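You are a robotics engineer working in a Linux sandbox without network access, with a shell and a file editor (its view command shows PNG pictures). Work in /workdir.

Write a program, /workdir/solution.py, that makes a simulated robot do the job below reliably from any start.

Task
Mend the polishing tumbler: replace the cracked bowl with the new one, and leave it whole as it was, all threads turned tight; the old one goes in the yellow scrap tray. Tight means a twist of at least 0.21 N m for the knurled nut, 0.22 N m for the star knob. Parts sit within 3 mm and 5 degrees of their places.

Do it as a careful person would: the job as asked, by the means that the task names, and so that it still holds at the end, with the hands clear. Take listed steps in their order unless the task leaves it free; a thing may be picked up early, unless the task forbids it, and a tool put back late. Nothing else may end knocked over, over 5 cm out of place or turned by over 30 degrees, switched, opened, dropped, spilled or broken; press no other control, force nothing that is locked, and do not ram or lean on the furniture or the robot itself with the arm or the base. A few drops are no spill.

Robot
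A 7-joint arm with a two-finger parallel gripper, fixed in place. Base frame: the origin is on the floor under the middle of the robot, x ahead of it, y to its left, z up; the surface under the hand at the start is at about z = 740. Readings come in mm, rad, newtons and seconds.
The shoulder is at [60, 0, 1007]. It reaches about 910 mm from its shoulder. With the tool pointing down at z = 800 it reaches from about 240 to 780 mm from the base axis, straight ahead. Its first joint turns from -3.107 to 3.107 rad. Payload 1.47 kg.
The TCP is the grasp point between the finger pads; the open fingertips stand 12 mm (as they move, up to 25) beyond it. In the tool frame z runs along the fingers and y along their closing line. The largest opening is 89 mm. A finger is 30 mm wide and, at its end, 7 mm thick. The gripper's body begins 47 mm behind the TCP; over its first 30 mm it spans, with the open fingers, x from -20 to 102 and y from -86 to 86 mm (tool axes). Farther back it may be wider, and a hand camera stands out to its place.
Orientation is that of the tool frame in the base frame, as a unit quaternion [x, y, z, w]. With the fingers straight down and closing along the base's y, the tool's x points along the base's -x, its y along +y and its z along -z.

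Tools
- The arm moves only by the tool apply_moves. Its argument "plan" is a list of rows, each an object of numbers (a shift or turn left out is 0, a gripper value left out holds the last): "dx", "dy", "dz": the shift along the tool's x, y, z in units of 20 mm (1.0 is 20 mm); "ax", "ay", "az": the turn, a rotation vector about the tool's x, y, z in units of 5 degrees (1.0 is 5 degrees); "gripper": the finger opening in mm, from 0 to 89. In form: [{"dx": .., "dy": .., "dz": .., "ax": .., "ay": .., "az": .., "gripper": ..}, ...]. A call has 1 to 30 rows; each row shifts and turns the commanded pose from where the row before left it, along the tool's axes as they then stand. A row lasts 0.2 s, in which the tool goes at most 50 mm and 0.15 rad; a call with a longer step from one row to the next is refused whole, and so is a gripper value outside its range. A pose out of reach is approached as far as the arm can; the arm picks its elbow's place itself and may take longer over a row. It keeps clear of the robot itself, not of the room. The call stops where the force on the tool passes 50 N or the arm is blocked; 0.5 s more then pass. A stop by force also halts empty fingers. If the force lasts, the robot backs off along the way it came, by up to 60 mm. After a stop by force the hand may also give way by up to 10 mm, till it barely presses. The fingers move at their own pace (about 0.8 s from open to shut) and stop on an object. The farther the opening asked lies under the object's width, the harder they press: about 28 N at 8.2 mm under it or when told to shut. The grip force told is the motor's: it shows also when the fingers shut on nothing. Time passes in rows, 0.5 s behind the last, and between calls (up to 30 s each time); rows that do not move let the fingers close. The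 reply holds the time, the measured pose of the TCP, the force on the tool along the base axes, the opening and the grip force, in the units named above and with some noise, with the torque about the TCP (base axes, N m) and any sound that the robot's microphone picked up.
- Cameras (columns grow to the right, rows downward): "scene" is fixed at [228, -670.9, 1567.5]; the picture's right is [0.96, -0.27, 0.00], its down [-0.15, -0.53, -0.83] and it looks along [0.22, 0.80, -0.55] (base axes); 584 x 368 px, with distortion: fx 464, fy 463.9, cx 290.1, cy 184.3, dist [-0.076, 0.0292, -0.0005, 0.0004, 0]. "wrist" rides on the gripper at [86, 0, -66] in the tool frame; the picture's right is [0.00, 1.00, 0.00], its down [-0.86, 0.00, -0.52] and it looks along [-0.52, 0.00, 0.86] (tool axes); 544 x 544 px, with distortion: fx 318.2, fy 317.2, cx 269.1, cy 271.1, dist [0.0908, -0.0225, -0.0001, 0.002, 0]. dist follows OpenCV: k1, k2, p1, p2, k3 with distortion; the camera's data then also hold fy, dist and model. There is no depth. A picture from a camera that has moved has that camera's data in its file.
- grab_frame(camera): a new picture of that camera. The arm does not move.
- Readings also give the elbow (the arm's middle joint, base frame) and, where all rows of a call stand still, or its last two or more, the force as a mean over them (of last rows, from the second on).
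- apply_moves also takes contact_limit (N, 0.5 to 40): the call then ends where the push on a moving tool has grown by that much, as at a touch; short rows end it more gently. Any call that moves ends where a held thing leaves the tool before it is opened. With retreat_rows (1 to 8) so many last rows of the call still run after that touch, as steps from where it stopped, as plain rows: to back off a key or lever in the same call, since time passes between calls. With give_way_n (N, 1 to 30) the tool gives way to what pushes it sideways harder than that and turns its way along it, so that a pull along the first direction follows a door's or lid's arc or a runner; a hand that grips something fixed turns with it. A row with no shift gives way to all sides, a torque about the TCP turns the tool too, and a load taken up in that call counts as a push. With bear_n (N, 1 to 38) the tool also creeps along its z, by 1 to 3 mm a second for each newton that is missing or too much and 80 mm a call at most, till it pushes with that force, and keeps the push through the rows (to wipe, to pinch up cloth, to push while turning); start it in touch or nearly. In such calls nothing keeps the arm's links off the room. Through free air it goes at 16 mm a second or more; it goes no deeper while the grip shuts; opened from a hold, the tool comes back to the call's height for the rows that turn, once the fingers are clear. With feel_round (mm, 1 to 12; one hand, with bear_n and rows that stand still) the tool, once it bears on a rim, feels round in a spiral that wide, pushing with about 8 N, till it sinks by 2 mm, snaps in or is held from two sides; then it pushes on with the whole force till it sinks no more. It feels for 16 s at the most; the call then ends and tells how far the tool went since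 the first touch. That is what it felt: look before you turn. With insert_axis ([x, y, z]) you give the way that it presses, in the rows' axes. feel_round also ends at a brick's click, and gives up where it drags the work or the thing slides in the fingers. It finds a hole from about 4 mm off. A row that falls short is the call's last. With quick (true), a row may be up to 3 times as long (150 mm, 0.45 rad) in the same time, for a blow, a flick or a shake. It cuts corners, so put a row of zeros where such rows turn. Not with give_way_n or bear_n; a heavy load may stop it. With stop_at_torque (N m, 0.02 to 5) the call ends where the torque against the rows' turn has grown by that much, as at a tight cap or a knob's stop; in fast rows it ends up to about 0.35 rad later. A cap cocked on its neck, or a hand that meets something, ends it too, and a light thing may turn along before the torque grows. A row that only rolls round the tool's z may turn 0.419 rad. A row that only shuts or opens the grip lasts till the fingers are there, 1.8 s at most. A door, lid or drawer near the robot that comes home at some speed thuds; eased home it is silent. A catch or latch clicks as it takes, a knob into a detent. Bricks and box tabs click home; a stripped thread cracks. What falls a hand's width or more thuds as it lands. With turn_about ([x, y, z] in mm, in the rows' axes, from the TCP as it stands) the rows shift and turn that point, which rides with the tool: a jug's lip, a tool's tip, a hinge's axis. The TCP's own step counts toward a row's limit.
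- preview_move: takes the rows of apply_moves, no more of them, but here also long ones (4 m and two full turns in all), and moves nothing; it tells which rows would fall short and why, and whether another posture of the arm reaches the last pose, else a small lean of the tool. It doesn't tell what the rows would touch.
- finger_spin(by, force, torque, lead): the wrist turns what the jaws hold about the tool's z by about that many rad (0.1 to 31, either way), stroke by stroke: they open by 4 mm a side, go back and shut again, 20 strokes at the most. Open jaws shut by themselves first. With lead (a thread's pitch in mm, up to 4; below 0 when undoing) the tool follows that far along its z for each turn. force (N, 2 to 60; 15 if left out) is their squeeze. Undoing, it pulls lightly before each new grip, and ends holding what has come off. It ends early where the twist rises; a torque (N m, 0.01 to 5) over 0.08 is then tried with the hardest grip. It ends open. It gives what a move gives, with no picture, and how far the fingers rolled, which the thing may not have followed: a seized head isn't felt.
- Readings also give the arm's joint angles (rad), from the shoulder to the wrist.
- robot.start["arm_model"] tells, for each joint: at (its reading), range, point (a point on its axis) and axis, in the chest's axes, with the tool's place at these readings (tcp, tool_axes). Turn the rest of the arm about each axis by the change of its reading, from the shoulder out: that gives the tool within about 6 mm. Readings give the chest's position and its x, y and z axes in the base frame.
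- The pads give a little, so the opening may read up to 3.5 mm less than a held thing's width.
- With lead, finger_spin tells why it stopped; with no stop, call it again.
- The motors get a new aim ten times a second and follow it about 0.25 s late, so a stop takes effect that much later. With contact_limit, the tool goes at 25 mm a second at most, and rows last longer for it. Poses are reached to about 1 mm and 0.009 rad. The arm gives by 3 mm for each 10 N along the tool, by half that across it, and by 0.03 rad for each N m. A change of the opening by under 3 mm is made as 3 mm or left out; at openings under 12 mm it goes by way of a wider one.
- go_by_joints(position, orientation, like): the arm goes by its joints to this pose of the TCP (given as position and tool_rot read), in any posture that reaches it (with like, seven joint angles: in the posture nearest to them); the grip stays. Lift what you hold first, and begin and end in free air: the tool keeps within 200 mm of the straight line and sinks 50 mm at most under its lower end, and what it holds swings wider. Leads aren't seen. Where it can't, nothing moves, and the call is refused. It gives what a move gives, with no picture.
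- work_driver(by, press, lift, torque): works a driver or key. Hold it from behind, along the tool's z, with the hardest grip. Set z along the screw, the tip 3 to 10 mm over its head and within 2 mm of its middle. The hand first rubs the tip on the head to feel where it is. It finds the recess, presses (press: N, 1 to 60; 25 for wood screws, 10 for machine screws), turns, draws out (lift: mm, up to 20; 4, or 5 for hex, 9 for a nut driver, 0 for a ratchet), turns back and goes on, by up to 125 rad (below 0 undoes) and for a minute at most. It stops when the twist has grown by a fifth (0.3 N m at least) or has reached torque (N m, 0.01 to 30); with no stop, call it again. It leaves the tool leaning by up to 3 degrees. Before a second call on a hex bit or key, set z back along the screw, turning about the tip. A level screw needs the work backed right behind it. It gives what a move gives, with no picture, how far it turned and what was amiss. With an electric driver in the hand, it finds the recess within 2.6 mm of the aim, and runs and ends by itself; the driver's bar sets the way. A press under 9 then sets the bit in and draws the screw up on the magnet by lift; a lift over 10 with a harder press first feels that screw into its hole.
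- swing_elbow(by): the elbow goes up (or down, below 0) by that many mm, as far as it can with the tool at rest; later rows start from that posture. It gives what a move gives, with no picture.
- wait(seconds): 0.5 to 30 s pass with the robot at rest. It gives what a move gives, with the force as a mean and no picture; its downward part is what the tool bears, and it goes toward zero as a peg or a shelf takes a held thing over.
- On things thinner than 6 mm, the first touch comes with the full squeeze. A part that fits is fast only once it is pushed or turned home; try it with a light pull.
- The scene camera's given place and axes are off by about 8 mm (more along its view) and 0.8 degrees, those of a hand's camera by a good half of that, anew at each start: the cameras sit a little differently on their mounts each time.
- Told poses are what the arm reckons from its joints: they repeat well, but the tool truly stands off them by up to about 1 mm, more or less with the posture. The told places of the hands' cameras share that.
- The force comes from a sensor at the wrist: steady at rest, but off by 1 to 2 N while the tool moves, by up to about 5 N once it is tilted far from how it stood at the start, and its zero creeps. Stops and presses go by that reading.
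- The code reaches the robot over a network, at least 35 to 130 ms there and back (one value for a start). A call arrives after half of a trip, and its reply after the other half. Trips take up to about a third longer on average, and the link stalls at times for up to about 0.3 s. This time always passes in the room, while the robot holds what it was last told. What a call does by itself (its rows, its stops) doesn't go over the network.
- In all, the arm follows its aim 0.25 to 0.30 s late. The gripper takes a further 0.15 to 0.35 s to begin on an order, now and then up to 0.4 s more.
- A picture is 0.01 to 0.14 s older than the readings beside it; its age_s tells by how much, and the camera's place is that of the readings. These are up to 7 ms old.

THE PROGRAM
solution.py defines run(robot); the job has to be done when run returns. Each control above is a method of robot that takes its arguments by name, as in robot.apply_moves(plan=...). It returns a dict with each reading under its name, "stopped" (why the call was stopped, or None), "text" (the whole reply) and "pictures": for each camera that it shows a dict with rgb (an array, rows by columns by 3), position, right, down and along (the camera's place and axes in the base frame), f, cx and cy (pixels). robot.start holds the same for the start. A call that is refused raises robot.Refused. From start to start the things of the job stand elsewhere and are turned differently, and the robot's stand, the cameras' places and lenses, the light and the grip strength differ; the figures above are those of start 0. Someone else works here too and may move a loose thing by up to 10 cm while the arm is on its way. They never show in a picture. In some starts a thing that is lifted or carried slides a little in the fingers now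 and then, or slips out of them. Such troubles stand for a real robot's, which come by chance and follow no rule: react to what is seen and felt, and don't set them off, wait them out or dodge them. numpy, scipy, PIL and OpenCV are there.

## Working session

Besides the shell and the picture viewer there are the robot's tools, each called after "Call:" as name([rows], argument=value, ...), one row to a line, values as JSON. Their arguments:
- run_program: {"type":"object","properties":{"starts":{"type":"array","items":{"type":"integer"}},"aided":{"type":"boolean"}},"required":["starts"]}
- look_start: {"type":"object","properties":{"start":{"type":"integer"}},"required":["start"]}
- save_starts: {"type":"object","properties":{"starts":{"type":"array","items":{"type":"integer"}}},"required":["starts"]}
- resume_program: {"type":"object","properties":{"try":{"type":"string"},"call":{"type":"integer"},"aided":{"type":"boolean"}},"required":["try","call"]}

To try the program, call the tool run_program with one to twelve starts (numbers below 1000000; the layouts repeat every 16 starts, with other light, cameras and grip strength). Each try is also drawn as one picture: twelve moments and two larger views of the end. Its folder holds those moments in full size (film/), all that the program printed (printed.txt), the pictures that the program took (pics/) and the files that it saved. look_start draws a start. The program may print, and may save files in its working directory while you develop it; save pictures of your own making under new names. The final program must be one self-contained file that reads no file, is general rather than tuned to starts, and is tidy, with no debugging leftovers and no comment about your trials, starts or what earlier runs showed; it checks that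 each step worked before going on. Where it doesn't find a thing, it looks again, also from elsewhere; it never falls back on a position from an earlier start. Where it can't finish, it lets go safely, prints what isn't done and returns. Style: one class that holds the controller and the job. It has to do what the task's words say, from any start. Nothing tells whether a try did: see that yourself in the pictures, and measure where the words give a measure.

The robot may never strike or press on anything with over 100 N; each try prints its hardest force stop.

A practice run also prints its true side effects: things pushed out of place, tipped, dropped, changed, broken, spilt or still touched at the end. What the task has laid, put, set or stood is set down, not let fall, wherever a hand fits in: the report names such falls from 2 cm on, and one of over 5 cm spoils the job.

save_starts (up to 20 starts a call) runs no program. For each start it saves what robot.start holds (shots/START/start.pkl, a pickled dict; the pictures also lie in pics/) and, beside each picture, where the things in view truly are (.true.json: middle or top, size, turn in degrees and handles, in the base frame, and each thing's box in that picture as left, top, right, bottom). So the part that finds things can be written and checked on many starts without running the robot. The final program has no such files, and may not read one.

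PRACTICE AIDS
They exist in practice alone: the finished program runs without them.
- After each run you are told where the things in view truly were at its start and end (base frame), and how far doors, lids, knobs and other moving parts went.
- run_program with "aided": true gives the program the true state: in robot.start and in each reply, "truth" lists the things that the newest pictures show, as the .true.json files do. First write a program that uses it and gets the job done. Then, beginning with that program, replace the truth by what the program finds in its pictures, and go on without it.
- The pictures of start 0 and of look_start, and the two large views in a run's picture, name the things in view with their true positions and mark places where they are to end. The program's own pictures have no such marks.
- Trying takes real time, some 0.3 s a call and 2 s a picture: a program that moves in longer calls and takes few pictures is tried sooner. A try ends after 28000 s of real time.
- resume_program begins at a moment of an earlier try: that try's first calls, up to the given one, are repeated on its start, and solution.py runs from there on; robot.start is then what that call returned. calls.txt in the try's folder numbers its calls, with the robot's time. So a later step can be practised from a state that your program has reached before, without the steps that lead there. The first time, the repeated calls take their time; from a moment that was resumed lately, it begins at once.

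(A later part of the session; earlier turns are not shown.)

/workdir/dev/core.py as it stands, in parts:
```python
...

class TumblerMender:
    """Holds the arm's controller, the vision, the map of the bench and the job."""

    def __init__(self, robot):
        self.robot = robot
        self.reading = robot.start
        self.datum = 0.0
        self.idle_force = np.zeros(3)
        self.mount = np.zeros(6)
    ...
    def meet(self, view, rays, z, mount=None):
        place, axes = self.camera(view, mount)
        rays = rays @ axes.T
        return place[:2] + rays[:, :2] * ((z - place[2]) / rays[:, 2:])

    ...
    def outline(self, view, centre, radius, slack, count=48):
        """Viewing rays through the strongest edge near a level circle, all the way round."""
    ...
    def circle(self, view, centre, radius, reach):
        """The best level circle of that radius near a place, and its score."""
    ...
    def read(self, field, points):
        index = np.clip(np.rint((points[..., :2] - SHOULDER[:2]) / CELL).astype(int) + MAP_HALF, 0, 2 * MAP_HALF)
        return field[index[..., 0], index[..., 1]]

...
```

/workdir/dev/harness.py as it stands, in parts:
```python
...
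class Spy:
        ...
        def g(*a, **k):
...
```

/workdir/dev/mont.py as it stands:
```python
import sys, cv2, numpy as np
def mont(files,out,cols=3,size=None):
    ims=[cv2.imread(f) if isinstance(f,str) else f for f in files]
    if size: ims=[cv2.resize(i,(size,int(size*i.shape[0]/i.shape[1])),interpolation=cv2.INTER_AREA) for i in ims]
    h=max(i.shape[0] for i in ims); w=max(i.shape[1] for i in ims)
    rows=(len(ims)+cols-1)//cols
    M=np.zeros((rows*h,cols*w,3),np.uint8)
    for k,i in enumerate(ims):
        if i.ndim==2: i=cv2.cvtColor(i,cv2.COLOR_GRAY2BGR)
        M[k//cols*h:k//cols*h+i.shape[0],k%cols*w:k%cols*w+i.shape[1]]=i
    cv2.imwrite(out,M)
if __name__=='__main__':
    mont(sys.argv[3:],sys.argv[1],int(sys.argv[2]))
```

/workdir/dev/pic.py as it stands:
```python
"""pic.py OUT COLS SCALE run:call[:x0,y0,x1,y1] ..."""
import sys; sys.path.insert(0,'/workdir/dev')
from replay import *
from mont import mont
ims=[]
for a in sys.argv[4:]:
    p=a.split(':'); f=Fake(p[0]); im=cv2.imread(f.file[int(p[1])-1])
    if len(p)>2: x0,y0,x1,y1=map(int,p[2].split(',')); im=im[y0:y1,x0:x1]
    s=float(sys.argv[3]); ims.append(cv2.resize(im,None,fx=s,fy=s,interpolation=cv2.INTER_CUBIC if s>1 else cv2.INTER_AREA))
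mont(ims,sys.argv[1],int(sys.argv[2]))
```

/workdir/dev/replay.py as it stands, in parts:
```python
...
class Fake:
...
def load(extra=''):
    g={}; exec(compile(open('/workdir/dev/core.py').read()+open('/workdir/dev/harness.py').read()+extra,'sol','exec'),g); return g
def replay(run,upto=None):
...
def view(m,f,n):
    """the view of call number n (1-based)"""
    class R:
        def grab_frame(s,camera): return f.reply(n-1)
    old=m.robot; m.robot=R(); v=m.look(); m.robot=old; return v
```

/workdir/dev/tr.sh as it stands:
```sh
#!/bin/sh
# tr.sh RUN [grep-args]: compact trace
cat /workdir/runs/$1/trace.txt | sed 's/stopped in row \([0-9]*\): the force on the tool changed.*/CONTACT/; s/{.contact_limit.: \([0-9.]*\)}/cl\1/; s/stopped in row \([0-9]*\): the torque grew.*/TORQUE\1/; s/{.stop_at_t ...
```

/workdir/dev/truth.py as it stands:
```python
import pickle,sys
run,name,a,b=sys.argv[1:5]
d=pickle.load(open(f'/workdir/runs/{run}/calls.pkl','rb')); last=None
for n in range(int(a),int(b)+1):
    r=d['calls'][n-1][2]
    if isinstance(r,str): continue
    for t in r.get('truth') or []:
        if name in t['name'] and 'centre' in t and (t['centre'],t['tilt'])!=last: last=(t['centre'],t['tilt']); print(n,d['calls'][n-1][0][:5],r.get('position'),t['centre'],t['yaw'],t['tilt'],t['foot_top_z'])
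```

```bash
cd /workdir/runs; T=../dev/tr.sh; $T 014_start18 150 | sed -n '/== transfer (lid,put/,/== transfer (fibre/p' | grep -v '^ feel' | cut -c1-175 | sed -n '2,2p;12,24p'; python3 ../dev/truth.py 014_start18 lid 250 260;python3 ../dev/truth.py 014_start18 base 1 300; cat > ../dev/axes.py <<'EOF'
import re,glob,sys,pickle,numpy as np
for d in sorted(glob.glob(f'/workdir/runs/{sys.argv[1]}_*')):
    c=pickle.load(open(d+'/calls.pkl','rb')); base=[t for t in c['start']['truth'] if 'base' in t['name']][0]['centre'][:2]
    out=[]
    for l in open(d+'/trace.txt'):
        m=re.match(r' (follow_stud|calibrate) .*-> (\w+) axis (\[.*?\])',l)
        if m:
            e=np.array(eval(m.group(3)))-base
            out.append('x' if m.group(2)=='False' else f'{e[0]:.1f}/{e[1]:.1f}')
    print(d.split('_')[-1],' '.join(out))
EOF
python3 ../dev/axes.py 014
```

```text
 choose (lid,[750.0,192.0,740.0],(([0.0,0.0,-38.0],0.00),([4.17,0.0,-40. -> {score=15.15 foot=[750.0,192.0,740.0] point=[745.98,190.88,780.24] roll=0.
  #252 apply17  t584.6 p[480.1,483.1,998.5] F[0.2,0.8,-0.8] Tz-0.02 g42.4 j7 0.08  
  #253 pic
 weigh_up (lid,view) -> True offset [4.7,0.94,-40.24]
  #254 apply1  t586.4 p[479.7,481.8,995.0] F[0.4,0.9,-0.5] Tz-0.01 g42.4 j7 0.08  
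  #255 go_by0  t587.3 p[479.7,481.8,995.0] F[0.2,0.8,-0.7] Tz-0.01 g42.4 j7 0.08  
  #256 apply2 cl5.0 t591.0 p[477.3,483.9,928.5] F[-3.1,2.5,-0.9] Tz0.0 g42.0 j7 0.098 CONTACT
 slide (925.24,7.00) -> True 
  #257 apply3  t592.3 p[477.5,483.6,931.8] F[-4.5,6.0,-2.1] Tz0.01 g42.0 j7 0.089  
  #258 apply2  t593.4 p[477.2,483.8,931.0] F[-3.0,3.3,0.5] Tz0.0 g42.0 j7 0.096  
 hangs_on_stud () -> True 
  #259 apply1  t595.3 p[477.1,483.8,930.7] F[-0.1,0.8,-0.1] Tz-0.03 g60.4 j7 0.096  
  #260 apply2  t596.4 p[479.4,482.1,997.9] F[0.3,0.8,-0.1] Tz-0.02 g60.4 j7 0.077  
== transfer (fibre,put_on)
250 apply [746.3, 190.8, 781.3] [750.0, 192.0, 758.0] -124.0 0 [740.0, 776.0]
251 apply [746.1, 190.8, 796.9] [750.0, 192.0, 774.0] -124.0 0 [756.0, 792.0]
252 apply [480.1, 483.1, 998.5] [482.0, 486.0, 975.0] -91.0 0 [957.0, 994.0]
253 grab_ None [482.0, 486.0, 976.0] -91.0 0 [957.0, 994.0]
254 apply [479.7, 481.8, 995.0] [482.0, 485.0, 972.0] -91.0 0 [953.0, 990.0]
256 apply [477.3, 483.9, 928.5] [480.0, 488.0, 908.0] -88.0 0 [889.0, 927.0]
257 apply [477.5, 483.6, 931.8] [480.0, 488.0, 911.0] -88.0 0 [893.0, 930.0]
258 apply [477.2, 483.8, 931.0] [480.0, 488.0, 910.0] -88.0 0 [892.0, 929.0]
259 apply [477.1, 483.8, 930.7] [480.0, 488.0, 907.0] -88.0 0 [889.0, 925.0]
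1 apply [40.2, 421.7, 1139.4] [482.0, 486.0, 843.0] -91.0 0 [740.0, 946.0]
256 apply [477.3, 483.9, 928.5] [479.0, 489.0, 843.0] -91.0 0 [740.0, 946.0]
257 apply [477.5, 483.6, 931.8] [479.0, 488.0, 843.0] -91.0 0 [740.0, 946.0]
258 apply [477.2, 483.8, 931.0] [479.0, 489.0, 843.0] -91.0 0 [740.0, 946.0]
start16 -0.0/-0.8 x -0.3/-0.7 -0.2/-0.4 0.1/-0.7 0.2/-0.7 -0.0/-0.5 -0.1/-0.6 0.1/-0.8 0.0/-0.9 -0.0/-1.0 1.9/-0.1 3.3/-0.4 3.3/1.0
start17 -0.0/-0.8 x 0.4/-1.1 x -0.0/0.1 0.3/-0.6 0.1/-0.4 -0.1/-0.5 0.1/-0.6 0.1/-1.0 0.4/-0.4 x 0.2/0.8
start18 -0.2/0.9 x -0.2/0.9 -0.3/0.9 0.2/1.1 -0.3/1.2 -0.3/1.1 0.1/1.4 -0.6/1.2 -0.2/0.7 0.3/0.4 x -2.9/4.0
start19 -0.2/-1.1 -0.2/-0.6 -0.4/-0.6 -0.6/-0.3 -0.4/-0.8 -0.7/-0.8 -0.3/-0.9 -0.5/-0.7 -0.2/-0.6 -0.6/-1.0 0.3/-0.9 x -0.8/-1.8
start20 -0.2/1.2 -0.1/1.7 0.1/0.9 x 0.1/1.2 0.1/1.0 -0.2/1.3 0.0/1.2 0.0/1.1 0.1/1.2 -0.1/1.1 x 0.0/1.4 -0.1/1.0 0.2/1.4 0.1/1.8 0.2/1.2 0.0/2.1 0.1/1.5 0.3/1.5
start21 0.5/0.2 x 0.3/-0.2 0.7/0.3 0.5/0.3 0.4/0.2 0.2/-0.0 0.4/-0.2
start23 -0.1/0.4 -0.1/0.8 -0.1/0.4 -0.6/0.3 -0.3/0.4 -0.3/0.2 -1.0/-0.0 -0.2/1.1 x -0.4/-0.3 0.6/0.9 x -0.5/1.3
start24 0.6/-0.4 x 0.6/-0.6 0.5/-0.7 0.8/-0.5 0.5/-0.6 0.3/-0.6 0.5/-0.0 0.3/-0.5 0.5/-0.6 0.4/-0.8 1.2/-0.7 0.4/-0.6 0.6/0.8
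start26 0.2/1.3 x 0.3/1.2 0.0/1.5 0.4/1.6 0.1/1.4 -0.1/1.3 0.3/1.8 0.1/1.5 -0.1/1.4 0.4/1.3 -0.3/2.7 x
start27 -0.9/0.1 -0.8/0.2 -1.2/0.4 -1.0/0.5 -1.0/0.4 -0.9/0.2 -1.1/0.3 -0.7/0.3 x -1.1/0.5 -0.6/0.2 -1.1/1.8 x
start29 0.8/-0.7 x 0.8/-0.9 0.4/-0.9 0.8/-0.0 0.4/-0.9 0.6/-0.9 0.6/-0.2 x 0.7/-1.1 1.3/-0.2 0.7/-0.9 2.0/-0.2
start30 -1.3/-0.7 -2.0/0.2 -1.0/-1.8 -1.7/-1.8 -1.0/-0.2 -1.7/-1.4 -1.5/-1.8 -2.3/0.2 x -1.5/-0.2 -0.6/0.8 x x
```

```bash
cd /workdir/runs; python3 - <<'EOF'
import pickle
d=pickle.load(open('014_start18/calls.pkl','rb'))
for n in range(252,261):
    r=d['calls'][n-1][2]; print(n,r['position'],r['joint angles'],r['elbow'],r['tool_rot'])
print(d['calls'][255][1]); print(d['calls'][255][2]['text'][-500:])
EOF
../dev/tr.sh 014_start30 100 | grep -B2 '^ follow_stud' | grep -o '#[0-9]* pic' | tr -d '#pic' | tr '\n' ' ' > /tmp/n.txt; cat /tmp/n.txt; python3 ../dev/pic.py /tmp/m.png 6 2.4 $(for n in $(cat /tmp/n.txt); do echo 014_start30:$n:220,220,330,360; done)
```

```text
252 [480.1, 483.1, 998.5] [0.634, 0.454, 0.29, 1.412, -0.143, 1.122, 0.08] [191.2, 114.9, 1248.0] [0.906, 0.413, 0.078, -0.037]
27  53  69  85  111  127  143  186  209  228  291  322  Traceback (most recent call last):
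  File "<stdin>", line 4, in <module>
KeyError: 'position'
```

View /tmp/m.png

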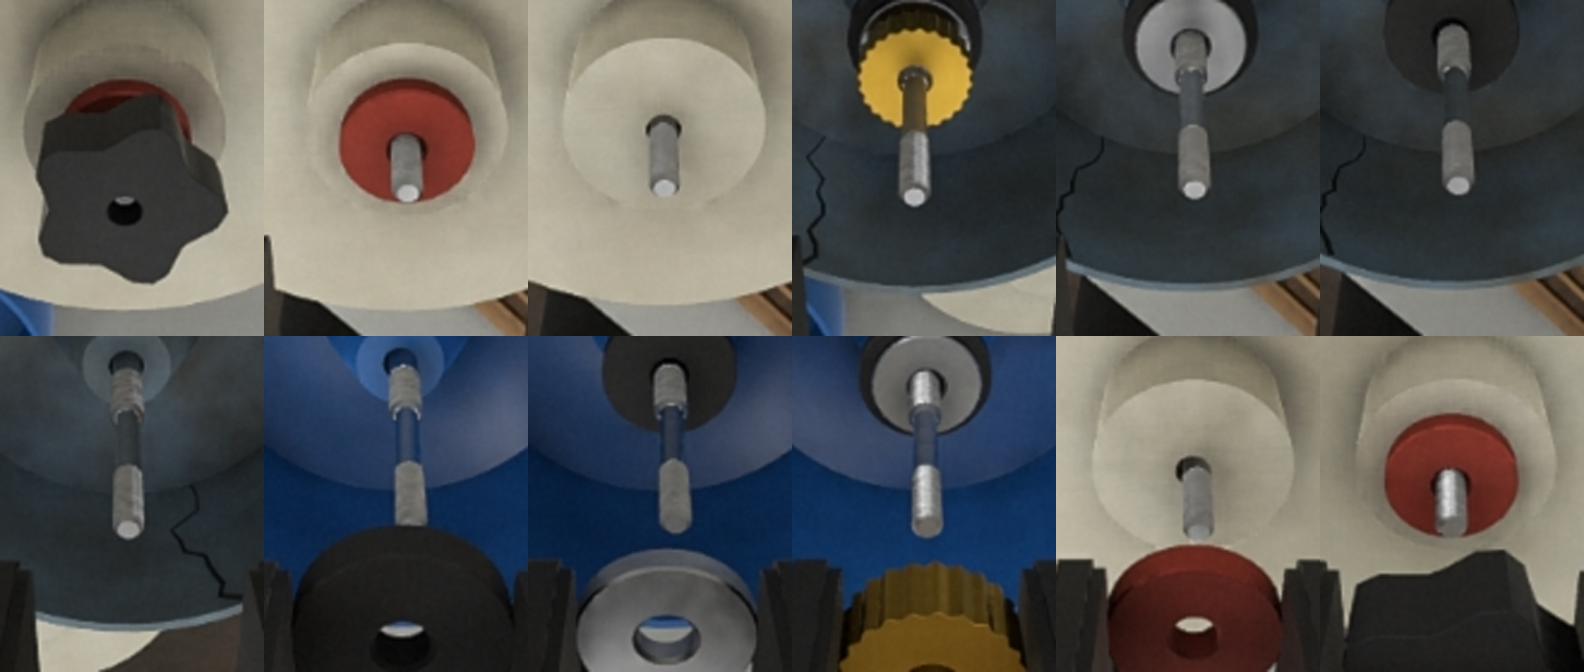

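```bash
cd /workdir/runs; python3 - <<'EOF'
import pickle
d=pickle.load(open('014_start18/calls.pkl','rb'))
for n in (252,254,255,256,257,260):
    r=d['calls'][n-1][2]; print(n,r['position'],r['joint angles'],r['elbow'],r['tool_rot'])
print(d['calls'][255][1])
EOF
cat > /tmp/t.py <<'EOF'
import sys,re; sys.path.insert(0,'/workdir/dev')
from replay import *
from scipy.optimize import least_squares
UP=np.array([0,0,1.])
for d in sorted(glob.glob('/workdir/runs/014_*')):
    run=d.split('/')[-1]; g=load(); f=Fake(run); m=g['TumblerMender'](f)
    tr=open(d+'/trace.txt').read().split('\n')
    k=[i for i,l in enumerate(tr) if l.startswith(' calibrate')][0]; cal=tr[k]
    mount=np.array(eval(cal.split('mount ')[1].split(' datum')[0]))/[1,1,1,100,100,100]; m.mount=mount
    axis=np.array(eval(cal.split('axis ')[1].split(' mount')[0]))
    ns=[int(l.split('#')[1].split()[0]) for l in tr[:k] if l.endswith(' pic')][-6:]
    V=[view(m,f,n) for n in ns]
    rims=[m.outline(v,np.append(axis,898),78.05,2.5,90) for v in V]
    bores=[];sc=[]
    for v in V:
        c,s=m.circle(v,np.append(axis,951),3.3,3); sc.append(round(float(s),2)); bores.append(m.outline(v,c,3.3,0.7,40))
    tips=[];last=None
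    for l in tr[k:]:
        if l.endswith(' pic'): last=int(l.split('#')[1].split()[0])
        if l.startswith('== transfer (new'): break
        if l.startswith(' follow_stud'): tips.append(last)
    T=[view(m,f,n) for n in tips[1:]]
    def report(tag,ax):
        P=np.array([m.circle(v,np.append(ax,946),2.0,2.5)[0][:2] for v in T])-ax
        return f'{tag} mean {P.mean(0).round(2)} sd {np.sqrt(P.var(0).sum()):.2f}'
    a=report('old',axis)
    def misfit(x):
        mo=np.append(x[:3],x[3:6]/100)
        return np.concatenate([x[:6]*np.repeat([0.01,0.05],3)]+[np.linalg.norm(m.meet(v,r,898,mo)-x[6:8],axis=1)-78.05 for v,r in zip(V,rims)]+[np.linalg.norm(m.meet(v,r,951,mo)-x[8:10],axis=1)-x[10] for v,r in zip(V,bores)])
    fit=least_squares(misfit,np.r_[mount*[1,1,1,100,100,100],axis,axis,3.3],loss='cauchy',f_scale=0.2)
    m.mount=np.append(fit.x[:3],fit.x[3:6]/100)
    print(run[4:],a,'|',report('new',fit.x[8:10]),'| dmount',(fit.x[:6]-mount*[1,1,1,100,100,100]).round(1),'knob-lid',(fit.x[8:10]-fit.x[6:8]).round(1),'r',fit.x[10].round(2),min(sc))
EOF
python3 /tmp/t.py
```

```text
252 [480.1, 483.1, 998.5] [0.634, 0.454, 0.29, 1.412, -0.143, 1.122, 0.08] [191.2, 114.9, 1248.0] [0.906, 0.413, 0.078, -0.037]
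254 [479.7, 481.8, 995.0] [0.632, 0.45, 0.29, 1.428, -0.143, 1.11, 0.08] [191.1, 113.9, 1248.9] [0.906, 0.413, 0.078, -0.037]
255 [479.7, 481.8, 995.0] [0.632, 0.45, 0.29, 1.428, -0.143, 1.11, 0.08] [191.1, 113.9, 1248.9] [0.906, 0.413, 0.078, -0.037]
256 [477.3, 483.9, 928.5] [0.632, 0.492, 0.283, 1.557, -0.162, 0.942, 0.098] [198.8, 120.1, 1241.0] [0.906, 0.415, 0.077, -0.037]
257 [477.5, 483.6, 931.8] [0.628, 0.489, 0.284, 1.553, -0.159, 0.949, 0.089] [199.0, 119.0, 1242.0] [0.905, 0.417, 0.076, -0.038]
260 [479.4, 482.1, 997.9] [0.628, 0.45, 0.293, 1.421, -0.141, 1.117, 0.077] [190.9, 114.0, 1249.1] [0.906, 0.415, 0.079, -0.038]
{'plan': [{'dx': -0.29954310647545485, 'dy': 0.0, 'dz': 1.698793373946059, 'ax': 0.0, 'ay': 0.0, 'az': 0.0}, {'dx': -0.29954310647545485, 'dy': 0.0, 'dz': 1.698793373946059, 'ax': 0.0, 'ay': 0.0, 'az': 0.0}], 'contact_limit': 5.0}
start16 old mean [-0.02  0.16] sd 0.19 | new mean [0.12 0.2 ] sd 0.18 | dmount [ 0.1 -0.   0.  -0.  -0.  -0. ] knob-lid [-0.1 -0.1] r 3.22 0.79
start17 old mean [0.23 0.33] sd 0.40 | new mean [0.14 0.23] sd 0.37 | dmount [-0.1 -0.1  0.  -0.   0.1 -0.1] knob-lid [0.1 0.1] r 3.12 0.73
start18 old mean [0.03 0.16] sd 0.26 | new mean [-0.03  0.17] sd 0.21 | dmount [ 0.7  0.1 -0.   0.1 -0.3 -0. ] knob-lid [ 0.1 -0.2] r 3.13 0.77
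start19 old mean [-0.24  0.39] sd 0.25 | new mean [-0.38  0.32] sd 0.26 | dmount [ 0.1  0.4  0.   0.2 -0.  -0. ] knob-lid [0.1 0. ] r 3.17 0.75
start20 old mean [0.17 0.01] sd 0.21 | new mean [0.1  0.03] sd 0.22 | dmount [ 0.2  0.3 -0.   0.1 -0.1 -0. ] knob-lid [ 0.  -0.1] r 3.15 0.75
start21 old mean [-0.06 -0.11] sd 0.29 | new mean [-0.1  -0.12] sd 0.30 | dmount [-0.2 -0.2 -0.  -0.1  0.1  0. ] knob-lid [0.1 0.1] r 3.2 0.81
start23 old mean [-0.33  0.02] sd 0.45 | new mean [-0.16 -0.01] sd 0.42 | dmount [ 0.7 -0.1  0.1 -0.  -0.3 -0. ] knob-lid [-0.1 -0.1] r 3.09 0.77
start24 old mean [-0.05 -0.15] sd 0.26 | new mean [-0.   -0.07] sd 0.23 | dmount [ 0.3 -0.   0.  -0.  -0.1 -0. ] knob-lid [ 0.  -0.1] r 3.28 0.84
start26 old mean [-0.01  0.16] sd 0.27 | new mean [0.02 0.17] sd 0.27 | dmount [ 0.5  0.1  0.   0.  -0.2  0. ] knob-lid [-0.  -0.1] r 3.23 0.78
start27 old mean [-0.04  0.24] sd 0.18 | new mean [-0.11  0.16] sd 0.22 | dmount [ 0.1  0.4  0.   0.2 -0.1  0. ] knob-lid [-0. -0.] r 3.19 0.82
start29 old mean [-0.23  0.03] sd 0.42 | new mean [-0.16 -0.02] sd 0.36 | dmount [ 0.1 -0.2 -0.  -0.1 -0.1  0. ] knob-lid [-0.   0.1] r 3.19 0.78
start30 old mean [-0.19 -0.4 ] sd 0.94 | new mean [0.04 0.15] sd 0.82 | dmount [-1.5 -0.5  0.1 -0.2  0.7 -0.1] knob-lid [-0.2 -0.3] r 3.21 0.8
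```

```bash
cd /workdir; ls; ls dev runs; cat dev/core.py | sed -n 1,420p
```

```text
__pycache__
dev
pics
runs
shots
solution.py
start0
dev:
axes.py
base.py
build.sh
cal.py
col.py
core.py
core_v1.py
geo.py
harness.py
kin.py
lay.py
load.py
mont.py
mounts.pkl
offs.py
pic.py
replay.py
showmap.py
tr.sh
truth.py
x_survey.py
zoom.py

runs:
002_start0
003_start0
004_start0
005_start0
006_start0
007_start0
008_start0
009_start0
010_start0
011_start0
011_start1
011_start10
011_start11
011_start2
011_start3
011_start4
011_start5
011_start6
011_start7
011_start8
011_start9
012_start12
012_start13
012_start14
012_start15
012_start5
012_start8
013_start0
013_start1
013_start10
013_start11
013_start2
013_start3
013_start4
013_start5
013_start6
013_start7
013_start8
013_start9
014_start16
014_start17
014_start18
014_start19
014_start20
014_start21
014_start23
014_start24
014_start26
014_start27
014_start29
014_start30
"""Replaces the cracked bowl of a polishing tumbler.

Knob, fibre washer, lid, nut, steel washer and cushion come off the stud and are
laid aside, the cracked bowl goes in the scrap tray, the new one goes on, and the
parts go back in reverse order, with nut and knob turned tight.

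Lengths are in mm and angles in rad. The hand's attitude is a roll (0: camera on
the side away from the robot) and a tilt about the fingers' closing line.
LookupError means that a part is not where it should be and has to be fetched
anew; RuntimeError means that the job cannot go on.
"""
from itertools import product
from types import SimpleNamespace

import cv2
import numpy as np
from scipy import ndimage
from scipy.optimize import least_squares
from scipy.spatial.transform import Rotation

UP = np.array([0.0, 0.0, 1.0])
SHOULDER = np.array([60.0, 0.0, 1007.0])
ARM_SPAN = 643.0            # shoulder to wrist, a little short of full stretch
WRIST_BACK = 247.0          # wrist behind the TCP ...
WRIST_ASIDE = 76.0          # ... and beside the tool's axis
PALM_BACK = 46.0
PAD = 24.0                  # from the TCP to where the fingertips pinch
GIVE = 0.3                  # mm of giving way for each newton from the side
ROLL_LIMIT = 2.2
PITCH = 1.0
STROKE_RISE = PITCH * ROLL_LIMIT / np.pi
TIGHT = 0.30                # N m

# Heights are those over a bench at BENCH; a touch ties the arm's readings to them.
BENCH = 740.0
TRAY_FLOOR = BENCH + 4
REST_TOP = BENCH + 13
STUD_TOP = BENCH + 206
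PLATE_RADIUS = 50.0         # of the plate that the bowl stands on
CRUISE = STUD_TOP + 50      # TCP height at which small parts clear the tumbler
BOWL_CRUISE = STUD_TOP + 88
RIM_GRIP = 73.0             # a bowl is held by its wall, this far from its axis

# seat: foot's height in the tumbler; hold: TCP over the foot; width: between the pads;
# rim, bore: (radius, height) of visible circles; face: ring (radii, height) with the
# colour tint (log red/green, log blue/green) and shade (log brightness), against the bench.
PARTS = dict(
    knob=dict(name='star knob', seat=191, height=20, hold=26.5, width=37.5, thread=6.2,
              rim=(17.5, 20), bore=(3.3, 20), face=(5, 13, 20), tint=(0, .03), shade=(-1.7, -.45)),
    fibre=dict(name='fibre washer', seat=185, height=6, hold=25.6, width=27.5,
               rim=(14, 6), bore=(4, 6), face=(6, 12, 6), tint=(.75, -.12), shade=(-1.5, 0)),
    lid=dict(name='lid', seat=149, height=36, hold=38, width=42.5,
             rim=(78.05, 9), bore=(3.7, 36), face=(40, 72, 11), tint=(.03, -.07), shade=(-.2, .6)),
    nut=dict(name='knurled nut', seat=144, height=16, hold=26.5, width=27.2, thread=6.5,
             rim=(13.5, 16), bore=(4.2, 16), face=(6, 11, 16), tint=(.23, -.78), shade=(-1.2, .5)),
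    steel=dict(name='steel washer', seat=139, height=5, hold=25.6, width=28.9,
               rim=(14.5, 5), bore=(5.2, 5), face=(7, 13, 5), tint=(0, .04), shade=(-.6, .7)),
    cushion=dict(name='rubber cushion', seat=131, height=8, hold=26.5, width=35.7, shut=30,
                 rim=(18, 8), bore=(4.6, 8), face=(7, 16, 8), tint=(0, .02), shade=(-1.9, -.55)),
    old=dict(name='cracked bowl', seat=85, height=70, hold=76, width=5.1, bowl=True,
             rim=(75.5, 70), bore=(4.6, 46), face=(20, 66, 70), tint=(-.14, .1), shade=(-1.4, 0)),
    new=dict(name='new bowl', seat=85, height=70, hold=76, width=5.1, bowl=True,
             rim=(75.5, 70), bore=(4.6, 46), face=(20, 66, 70), tint=(-.65, .55), shade=(-1.5, 0)))
STACK = ('knob', 'fibre', 'lid', 'nut', 'steel', 'cushion')
TRAY = dict(size=(200, 200), z=BENCH + 22, tint=(.17, -.9), shade=(-1.0, .3))
REST = dict(size=(140, 44), z=BENCH + 6, tint=(.27, -.3), shade=(-1.1, -.1))
REST_SLOTS = (-48, 0, 48)
LID_TILTS = (0.0, 0.09, 0.17)

CELL = 3.0                  # of the bench's map, which is centred on the shoulder
MAP_HALF = 330
LEVELS = BENCH + np.array([30, 75, 115, 160, 210, 265])


class TumblerMender:
    """Holds the arm's controller, the vision, the map of the bench and the job."""

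    def __init__(self, robot):
        self.robot = robot
        self.reading = robot.start
        self.datum = 0.0
        self.idle_force = np.zeros(3)
        self.mount = np.zeros(6)
        self.bench_colour = None
        self.axis = self.tray = self.rest = self.held = None
        self.parts = {key: SimpleNamespace(**{**dict(
            key=key, thread=0, shut=0, bowl=False, big=spec['rim'][0] > 40, at=None, booked=None,
            offset=None, on_stud=key != 'new'), **spec}) for key, spec in PARTS.items()}
        for part in self.parts.values():
            part.seat += BENCH
        ticks = np.arange(-MAP_HALF, MAP_HALF + 1) * CELL
        self.cells = np.stack(np.meshgrid(ticks, ticks, indexing='ij'), -1) + SHOULDER[:2]
        self.bare = self.outside = None
        self.take_aim()

    # ------------------------------------------------------------------ geometry

    @staticmethod
    def bearing(point):
        return np.arctan2(point[..., 1] - SHOULDER[1], point[..., 0] - SHOULDER[0])

    @staticmethod
    def yaw(angle):
        return Rotation.from_rotvec(np.multiply.outer(angle, UP)).as_matrix()

    def attitude(self, point, roll, tilt):
        """The tool's axes, as columns, for one TCP position or many."""
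        lean = np.diag([1.0, -1.0, -1.0]) @ Rotation.from_rotvec([0, tilt, 0]).as_matrix()
        return self.yaw(self.bearing(point) - roll) @ lean

    def stance(self):
        """Roll and tilt of the commanded pose."""
        heading = np.arctan2(self.frame[0, 1], -self.frame[1, 1])
        roll = (self.bearing(self.point) - heading + np.pi) % (2 * np.pi) - np.pi
        tilt = np.arcsin(self.frame[2, 0])
        return roll, tilt if abs(tilt) > 0.03 else 0.0

    def tcp_for(self, foot, offset, roll):
        """Where the TCP stands when a part, held with this offset, has its foot there."""
        point = foot
        for _ in range(5):
            point = foot - self.yaw(self.bearing(point) - roll) @ offset
        return point

    def wrist(self, point, roll, tilt):
        along = self.attitude(point, roll, tilt)[..., 2]
        flange = point - WRIST_BACK * along
        inward = SHOULDER - flange
        inward -= along * np.sum(inward * along, -1, keepdims=True)
        return flange + WRIST_ASIDE * inward / np.linalg.norm(inward, axis=-1, keepdims=True)

    def spare_reach(self, point, roll, tilt):
        return ARM_SPAN - np.linalg.norm(self.wrist(point, roll, tilt) - SHOULDER, axis=-1)

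    def within_reach(self, point, roll, tilt):
        """The point, drawn toward the robot as far as it has to be."""
        point = np.array(point, float)
        outward = self.yaw(self.bearing(point))[:, 0]
        for _ in range(6):
            point += outward * min(0.0, self.spare_reach(point, roll, tilt))
        return point

    @staticmethod
    def fingertip(gap):
        """How far the fingertips stand beyond the TCP."""
        return np.sqrt(55 ** 2 - (gap / 2 - 8.9) ** 2) - 30.04

    # ----------------------------------------------------------------------- arm

    def pose(self):
        return (np.array(self.reading['position']) - self.datum * UP,
                Rotation.from_quat(self.reading['tool_rot']).as_matrix())

    def take_aim(self):
        self.point, self.frame = self.pose()

    def row(self, point=None, frame=None):
        """The row that takes the commanded pose to the given one."""
        point = self.point if point is None else point
        frame = self.frame if frame is None else frame
        shift = self.frame.T @ (point - self.point) / 20
        turn = Rotation.from_matrix(self.frame.T @ frame).as_rotvec(degrees=True) / 5
        self.point, self.frame = point, frame
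        return dict(zip(('dx', 'dy', 'dz', 'ax', 'ay', 'az'), map(float, (*shift, *turn))))

    def rows_to(self, point, roll, tilt, step=40.0):
        start, (roll0, tilt0) = self.point, self.stance()
        point = np.array(point, float)
        swing = abs(self.bearing(point) - roll - self.bearing(start) + roll0) + abs(tilt - tilt0)
        count = int(max(np.linalg.norm(point - start) / step, swing / 0.12)) + 1
        rows = []
        for share in np.arange(1, count + 1) / count:
            way = (roll0 + share * (roll - roll0), tilt0 + share * (tilt - tilt0))
            via = self.within_reach(start + share * (point - start), *way)
            rows.append(self.row(via, self.attitude(via, *way)))
        return rows

    def rows_up(self, rise):
        count = int(abs(rise) / 40) + 1
        return [self.row(self.point + rise / count * UP) for _ in range(count)]

    def rows_roll(self, angle, pace=0.4):
        count = max(int(np.ceil(abs(angle) / pace - 1e-6)), 1)
        self.frame = self.frame @ self.yaw(angle)
        return [dict(az=float(np.degrees(angle / count) / 5)) for _ in range(count)]

    def send(self, rows, **limits):
        """Runs the rows; tells why they were stopped, or None."""
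        for first in range(0, len(rows), 30):
            self.reading = self.robot.apply_moves(plan=rows[first:first + 30], **limits)
            if self.reading['stopped']:
                break
        stopped = self.reading['stopped']
        if not stopped and np.linalg.norm(self.pose()[0] - self.point) > 12:
            stopped = 'the arm fell short'
        if stopped:
            self.take_aim()
        return stopped

    def move(self, rows):
        """A move that nothing should stop."""
        stopped = self.send(rows)
        self.check_hold()
        if stopped:
            raise RuntimeError('a move was stopped: ' + stopped)

    def feel(self, z, force=3.0):
        """Goes straight up or down to a height, gently; tells whether it touched something."""
        line, frame = self.point[:2], self.frame
        stopped = self.send(self.rows_up(z - self.point[2]), contact_limit=force)
        self.check_hold()
        if stopped:
            self.point, self.frame = np.append(line, self.point[2]), frame
        return bool(stopped)

    def grip(self, opening):
        self.send([dict(gripper=float(opening))])

    def anchor(self, point, roll, tilt, like=None):
        """Goes to a pose by the joints, which also ties the commanded pose down exactly."""
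        point = np.array(point, float)
        frame = self.attitude(point, roll, tilt)
        self.reading = self.robot.go_by_joints(
            position=list(point + self.datum * UP), like=like or self.reading['joint angles'],
            orientation=list(Rotation.from_matrix(frame).as_quat()))
        self.point, self.frame = point, frame
        if self.reading['stopped']:
            self.take_aim()
        self.check_hold()
        if self.reading['stopped']:
            raise RuntimeError('a move was stopped: ' + self.reading['stopped'])

    def settle(self, point, roll, tilt):
        """Goes exactly to a pose in free air, and zeroes the force there."""
        self.move(self.rows_to(point, roll, tilt))
        self.anchor(point, roll, tilt)
        self.idle_force = np.array(self.reading['ft_force'])

    def force(self):
        return np.array(self.reading['ft_force']) - self.idle_force

    def give_way(self):
        """The level shift that eases the force from the side."""
        return np.clip(GIVE * self.force(), -2, 2) * [1, 1, 0]

    def travel(self, point, roll, tilt=0.0):
        """Up, across above everything on the bench, and down to the point."""
        level = max(BOWL_CRUISE if self.held and self.held.bowl else CRUISE, point[2])
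        rows = []
        if self.point[2] < level - 1:
            rows += self.rows_to([*self.point[:2], level], *self.stance()) + [{}]
        if not self.held and not self.stance()[1] and abs(roll - self.stance()[0]) > 1:
            rows += self.rows_roll(roll - self.stance()[0])
        rows += self.rows_to([*point[:2], level], roll, tilt)
        if point[2] < level:
            rows += [{}] + self.rows_to(point, roll, tilt)
        self.move(rows)

    def holds(self, part):
        return -3.0 < self.reading['finger_gap'] - part.width < 2.5

    def check_hold(self):
        part = self.held
        if part and ('left the tool' in (self.reading['stopped'] or '') or not self.holds(part)):
            self.held, part.at = None, self.pose()[0] * [1, 1, 0] + BENCH * UP
            raise LookupError(f'the {part.name} slipped from the fingers')

    # -------------------------------------------------------------------- camera

    def look(self):
        picture = self.robot.grab_frame(camera='wrist')['pictures']['wrist']
        left, _, right = np.linalg.svd(np.array([picture[k] for k in ('right', 'down', 'along')]).T)
        rgb = np.asarray(picture['rgb'], np.float32)
        return SimpleNamespace(
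            place=np.array(picture['position'], float), axes=left @ right, rgb=rgb,
            log=np.log(cv2.GaussianBlur(rgb, (0, 0), 0.7) + 12),
            lens=np.array([[picture['f'], 0, picture['cx']],
                           [0, picture.get('fy', picture['f']), picture['cy']], [0, 0, 1]]),
            dist=np.array(picture.get('dist', np.zeros(5)), float))

    def camera(self, view, mount=None):
        """The camera's place and axes, corrected for how it sits on its mount."""
        mount = self.mount if mount is None else mount
        return (view.place + view.axes @ mount[:3],
                view.axes @ Rotation.from_rotvec(mount[3:]).as_matrix())

    def project(self, view, points):
        place, axes = self.camera(view)
        local = (points - place) @ axes
        x, y = (np.clip(local[..., k] / np.maximum(local[..., 2], 1e-3), -1.3, 1.3) for k in (0, 1))
        k1, k2, p1, p2, k3 = view.dist
        rr = x * x + y * y
        gain = 1 + rr * (k1 + rr * (k2 + rr * k3))
        flat = np.stack([x * gain + 2 * p1 * x * y + p2 * (rr + 2 * x * x),
                         y * gain + 2 * p2 * x * y + p1 * (rr + 2 * y * y)], -1)
        return (flat * view.lens.diagonal()[:2] + view.lens[:2, 2]).astype(np.float32)

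    def sample(self, view, image, points):
        """The image's values at a 2-D array of points in space; NaN outside the picture."""
        return cv2.remap(image, self.project(view, points), None, cv2.INTER_LINEAR,
                         borderMode=cv2.BORDER_CONSTANT, borderValue=(np.nan,) * 3)

    def plane(self, view, grid, z):
        """Log colours of the picture on a level grid."""
        return self.sample(view, view.log, np.dstack([grid, np.full(grid.shape[:2], z)]))

    def meet(self, view, rays, z, mount=None):
        place, axes = self.camera(view, mount)
        rays = rays @ axes.T
        return place[:2] + rays[:, :2] * ((z - place[2]) / rays[:, 2:])

    def pixel_size(self, view, point):
        place, axes = self.camera(view)
        return max((point - place) @ axes[:, 2], 50.0) / view.lens[0, 0]

    # -------------------------------------------------------------------- vision

    def tones(self, colours):
        """Shade and the two tints of log colours, against the bench."""
        red, green, blue = np.moveaxis(colours - self.bench_colour, -1, 0)
        return (red + green + blue) / 3, red - green, blue - green

    def matches(self, colours, tint, shade):
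        level, red, blue = self.tones(colours)
        slack = 0.07 + 0.33 * np.hypot(*tint)
        return (np.hypot(red - tint[0], blue - tint[1]) < slack) & (shade[0] < level) & (level < shade[1])

    @staticmethod
    def ring_mean(image, inner, outer, weight=None):
        reach = int(outer + 2)
        u, v = np.mgrid[-reach:reach + 1, -reach:reach + 1]
        kernel = np.clip(np.minimum(np.hypot(u, v) - inner, outer - np.hypot(u, v)) + 1, 0, 1)
        kernel = kernel / kernel.sum() * (weight(2 * np.arctan2(v, u)) if weight else 1)
        return cv2.filter2D(image.astype(np.float32), -1, kernel.astype(np.float32),
                            borderType=cv2.BORDER_CONSTANT)

    def ring_score(self, colours, radius):
        """For each cell, how well edges follow a circle of that many cells round it (to 1)."""
        du, dv = (np.nan_to_num(d) for d in np.gradient(colours, axis=(0, 1)))
        uu, uv, vv = (du * du).sum(2), (du * dv).sum(2), (dv * dv).sum(2)
        norm = uu + vv + 0.02 ** 2
        return (self.ring_mean((uu - vv) / norm, radius, radius, np.cos)
                + self.ring_mean(2 * uv / norm, radius, radius, np.sin))

    @staticmethod
    def grid(centre, half, step):
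        ticks = np.arange(-int(half / step), int(half / step) + 1) * step
        return np.stack(np.meshgrid(ticks, ticks, indexing='ij'), -1) + centre[:2]

    def outline(self, view, centre, radius, slack, count=48):
        """Viewing rays through the strongest edge near a level circle, all the way round."""
        step = self.pixel_size(view, centre) / 3
        radii = radius + np.arange(-int(slack / step) - 7, int(slack / step) + 8) * step
        spokes = self.yaw(np.linspace(0, 2 * np.pi, count, endpoint=False))[..., 0]
        colours = self.sample(view, view.rgb, centre + radii[None, :, None] * spokes[:, None])
        edge = np.linalg.norm(ndimage.gaussian_filter1d(colours, 2.0, axis=1, order=1), axis=2)
        seen = np.isfinite(edge).all(1)
        peak = np.nan_to_num(edge[:, 6:-6]).argmax(1) + 6
        before, top, after = (edge[np.arange(count), peak + k] for k in (-1, 0, 1))
        good = seen & (top > before) & (top > after) & (top > 0.5)
        if not good.any():
            return np.zeros((0, 3))
        found = radii[peak] + step / 2 * (before - after) / np.minimum(before - 2 * top + after, -1e-9)
        pixels = self.project(view, (centre + found[:, None] * spokes)[good])
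        flat = cv2.undistortPoints(pixels[:, None].astype(float), view.lens, view.dist)[:, 0]
        return np.column_stack([flat, np.ones(len(flat))])

    def refine(self, view, foot, circles):
        """Fits concentric level circles, each (radius, height), to the edges near them."""
        slack = 2.0 * self.pixel_size(view, foot)
        edges = [(radius, self.meet(view, self.outline(view, foot + rise * UP, radius, slack), foot[2] + rise))
                 for radius, rise in circles]
        if sum(len(points) for _, points in edges) < 10:
            return foot

        def misfit(centre):
            return np.concatenate([np.linalg.norm(points - centre, axis=1) - radius for radius, points in edges])
        return np.append(least_squares(misfit, foot[:2], loss='cauchy', f_scale=slack / 4).x, foot[2])

    def circle(self, view, centre, radius, reach):
        """The best level circle of that radius near a place, and its score."""
        step = max(0.6 * self.pixel_size(view, centre), radius / 80)
        grid = self.grid(centre, radius + reach + 3 * step, step)
        score = self.ring_score(self.plane(view, grid, centre[2]), radius / step)
        score[np.linalg.norm(grid - centre[:2], axis=2) > reach] = -1
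        best = np.unravel_index(score.argmax(), score.shape)
        return self.refine(view, np.append(grid[best], centre[2]), [(radius, 0)]), score[best]

    def spot(self, view, part, foot, reach):
        """Looks for a level part within reach of a place: its foot and a score, or None."""
        step = max(0.7 * self.pixel_size(view, foot), part.rim[0] / 60, reach / 400)
        grid = self.grid(foot, part.rim[0] + reach + 4 * step, step)
        colours = self.plane(view, grid, foot[2] + part.face[2])
        span = part.face[0] / step, part.face[1] / step
        seen = self.ring_mean(np.isfinite(colours[..., 0]), *span)
        face = self.ring_mean(self.matches(colours, part.tint, part.shade), *span) / np.maximum(seen, 0.5)
        circles = [part.bore] if part.key == 'knob' else [part.rim] if part.big else [part.rim, part.bore]
        if part.bowl:
            circles.append((part.rim[0] - part.width, part.height))
        rings = np.mean([self.ring_score(self.plane(view, grid, foot[2] + rise), radius / step)
                         for radius, rise in circles], 0)
        score = np.where((np.linalg.norm(grid - foot[:2], axis=2) <= reach) & (face > 0.5), rings * face, 0)
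        best = np.unravel_index(score.argmax(), score.shape)
        if score[best] < (0.2 if part.big else 0.3):
            return None
        return SimpleNamespace(foot=self.refine(view, np.append(grid[best], foot[2]), circles), score=score[best])

    def spot_best(self, views, part, foot, reach):
        finds = [find for find in (self.spot(view, part, foot, reach) for view in views) if find]
        return max(finds, key=lambda find: find.score).foot if finds else None

    def boxes(self, view, kind, grid):
        """Rectangles of a colour on a grid, each with how far its size is from the right one."""
        step = grid[1, 0, 0] - grid[0, 0, 0]
        mask = self.matches(self.plane(view, grid, kind['z']), kind['tint'], kind['shade'])
        passes = int(round(6 / step))
        labels, count = ndimage.label(ndimage.binary_opening(
            ndimage.binary_closing(mask, iterations=passes), iterations=passes))
        for label in range(1, count + 1):
            corners = cv2.boxPoints(cv2.minAreaRect(grid[labels == label].astype(np.float32))).astype(float)
```

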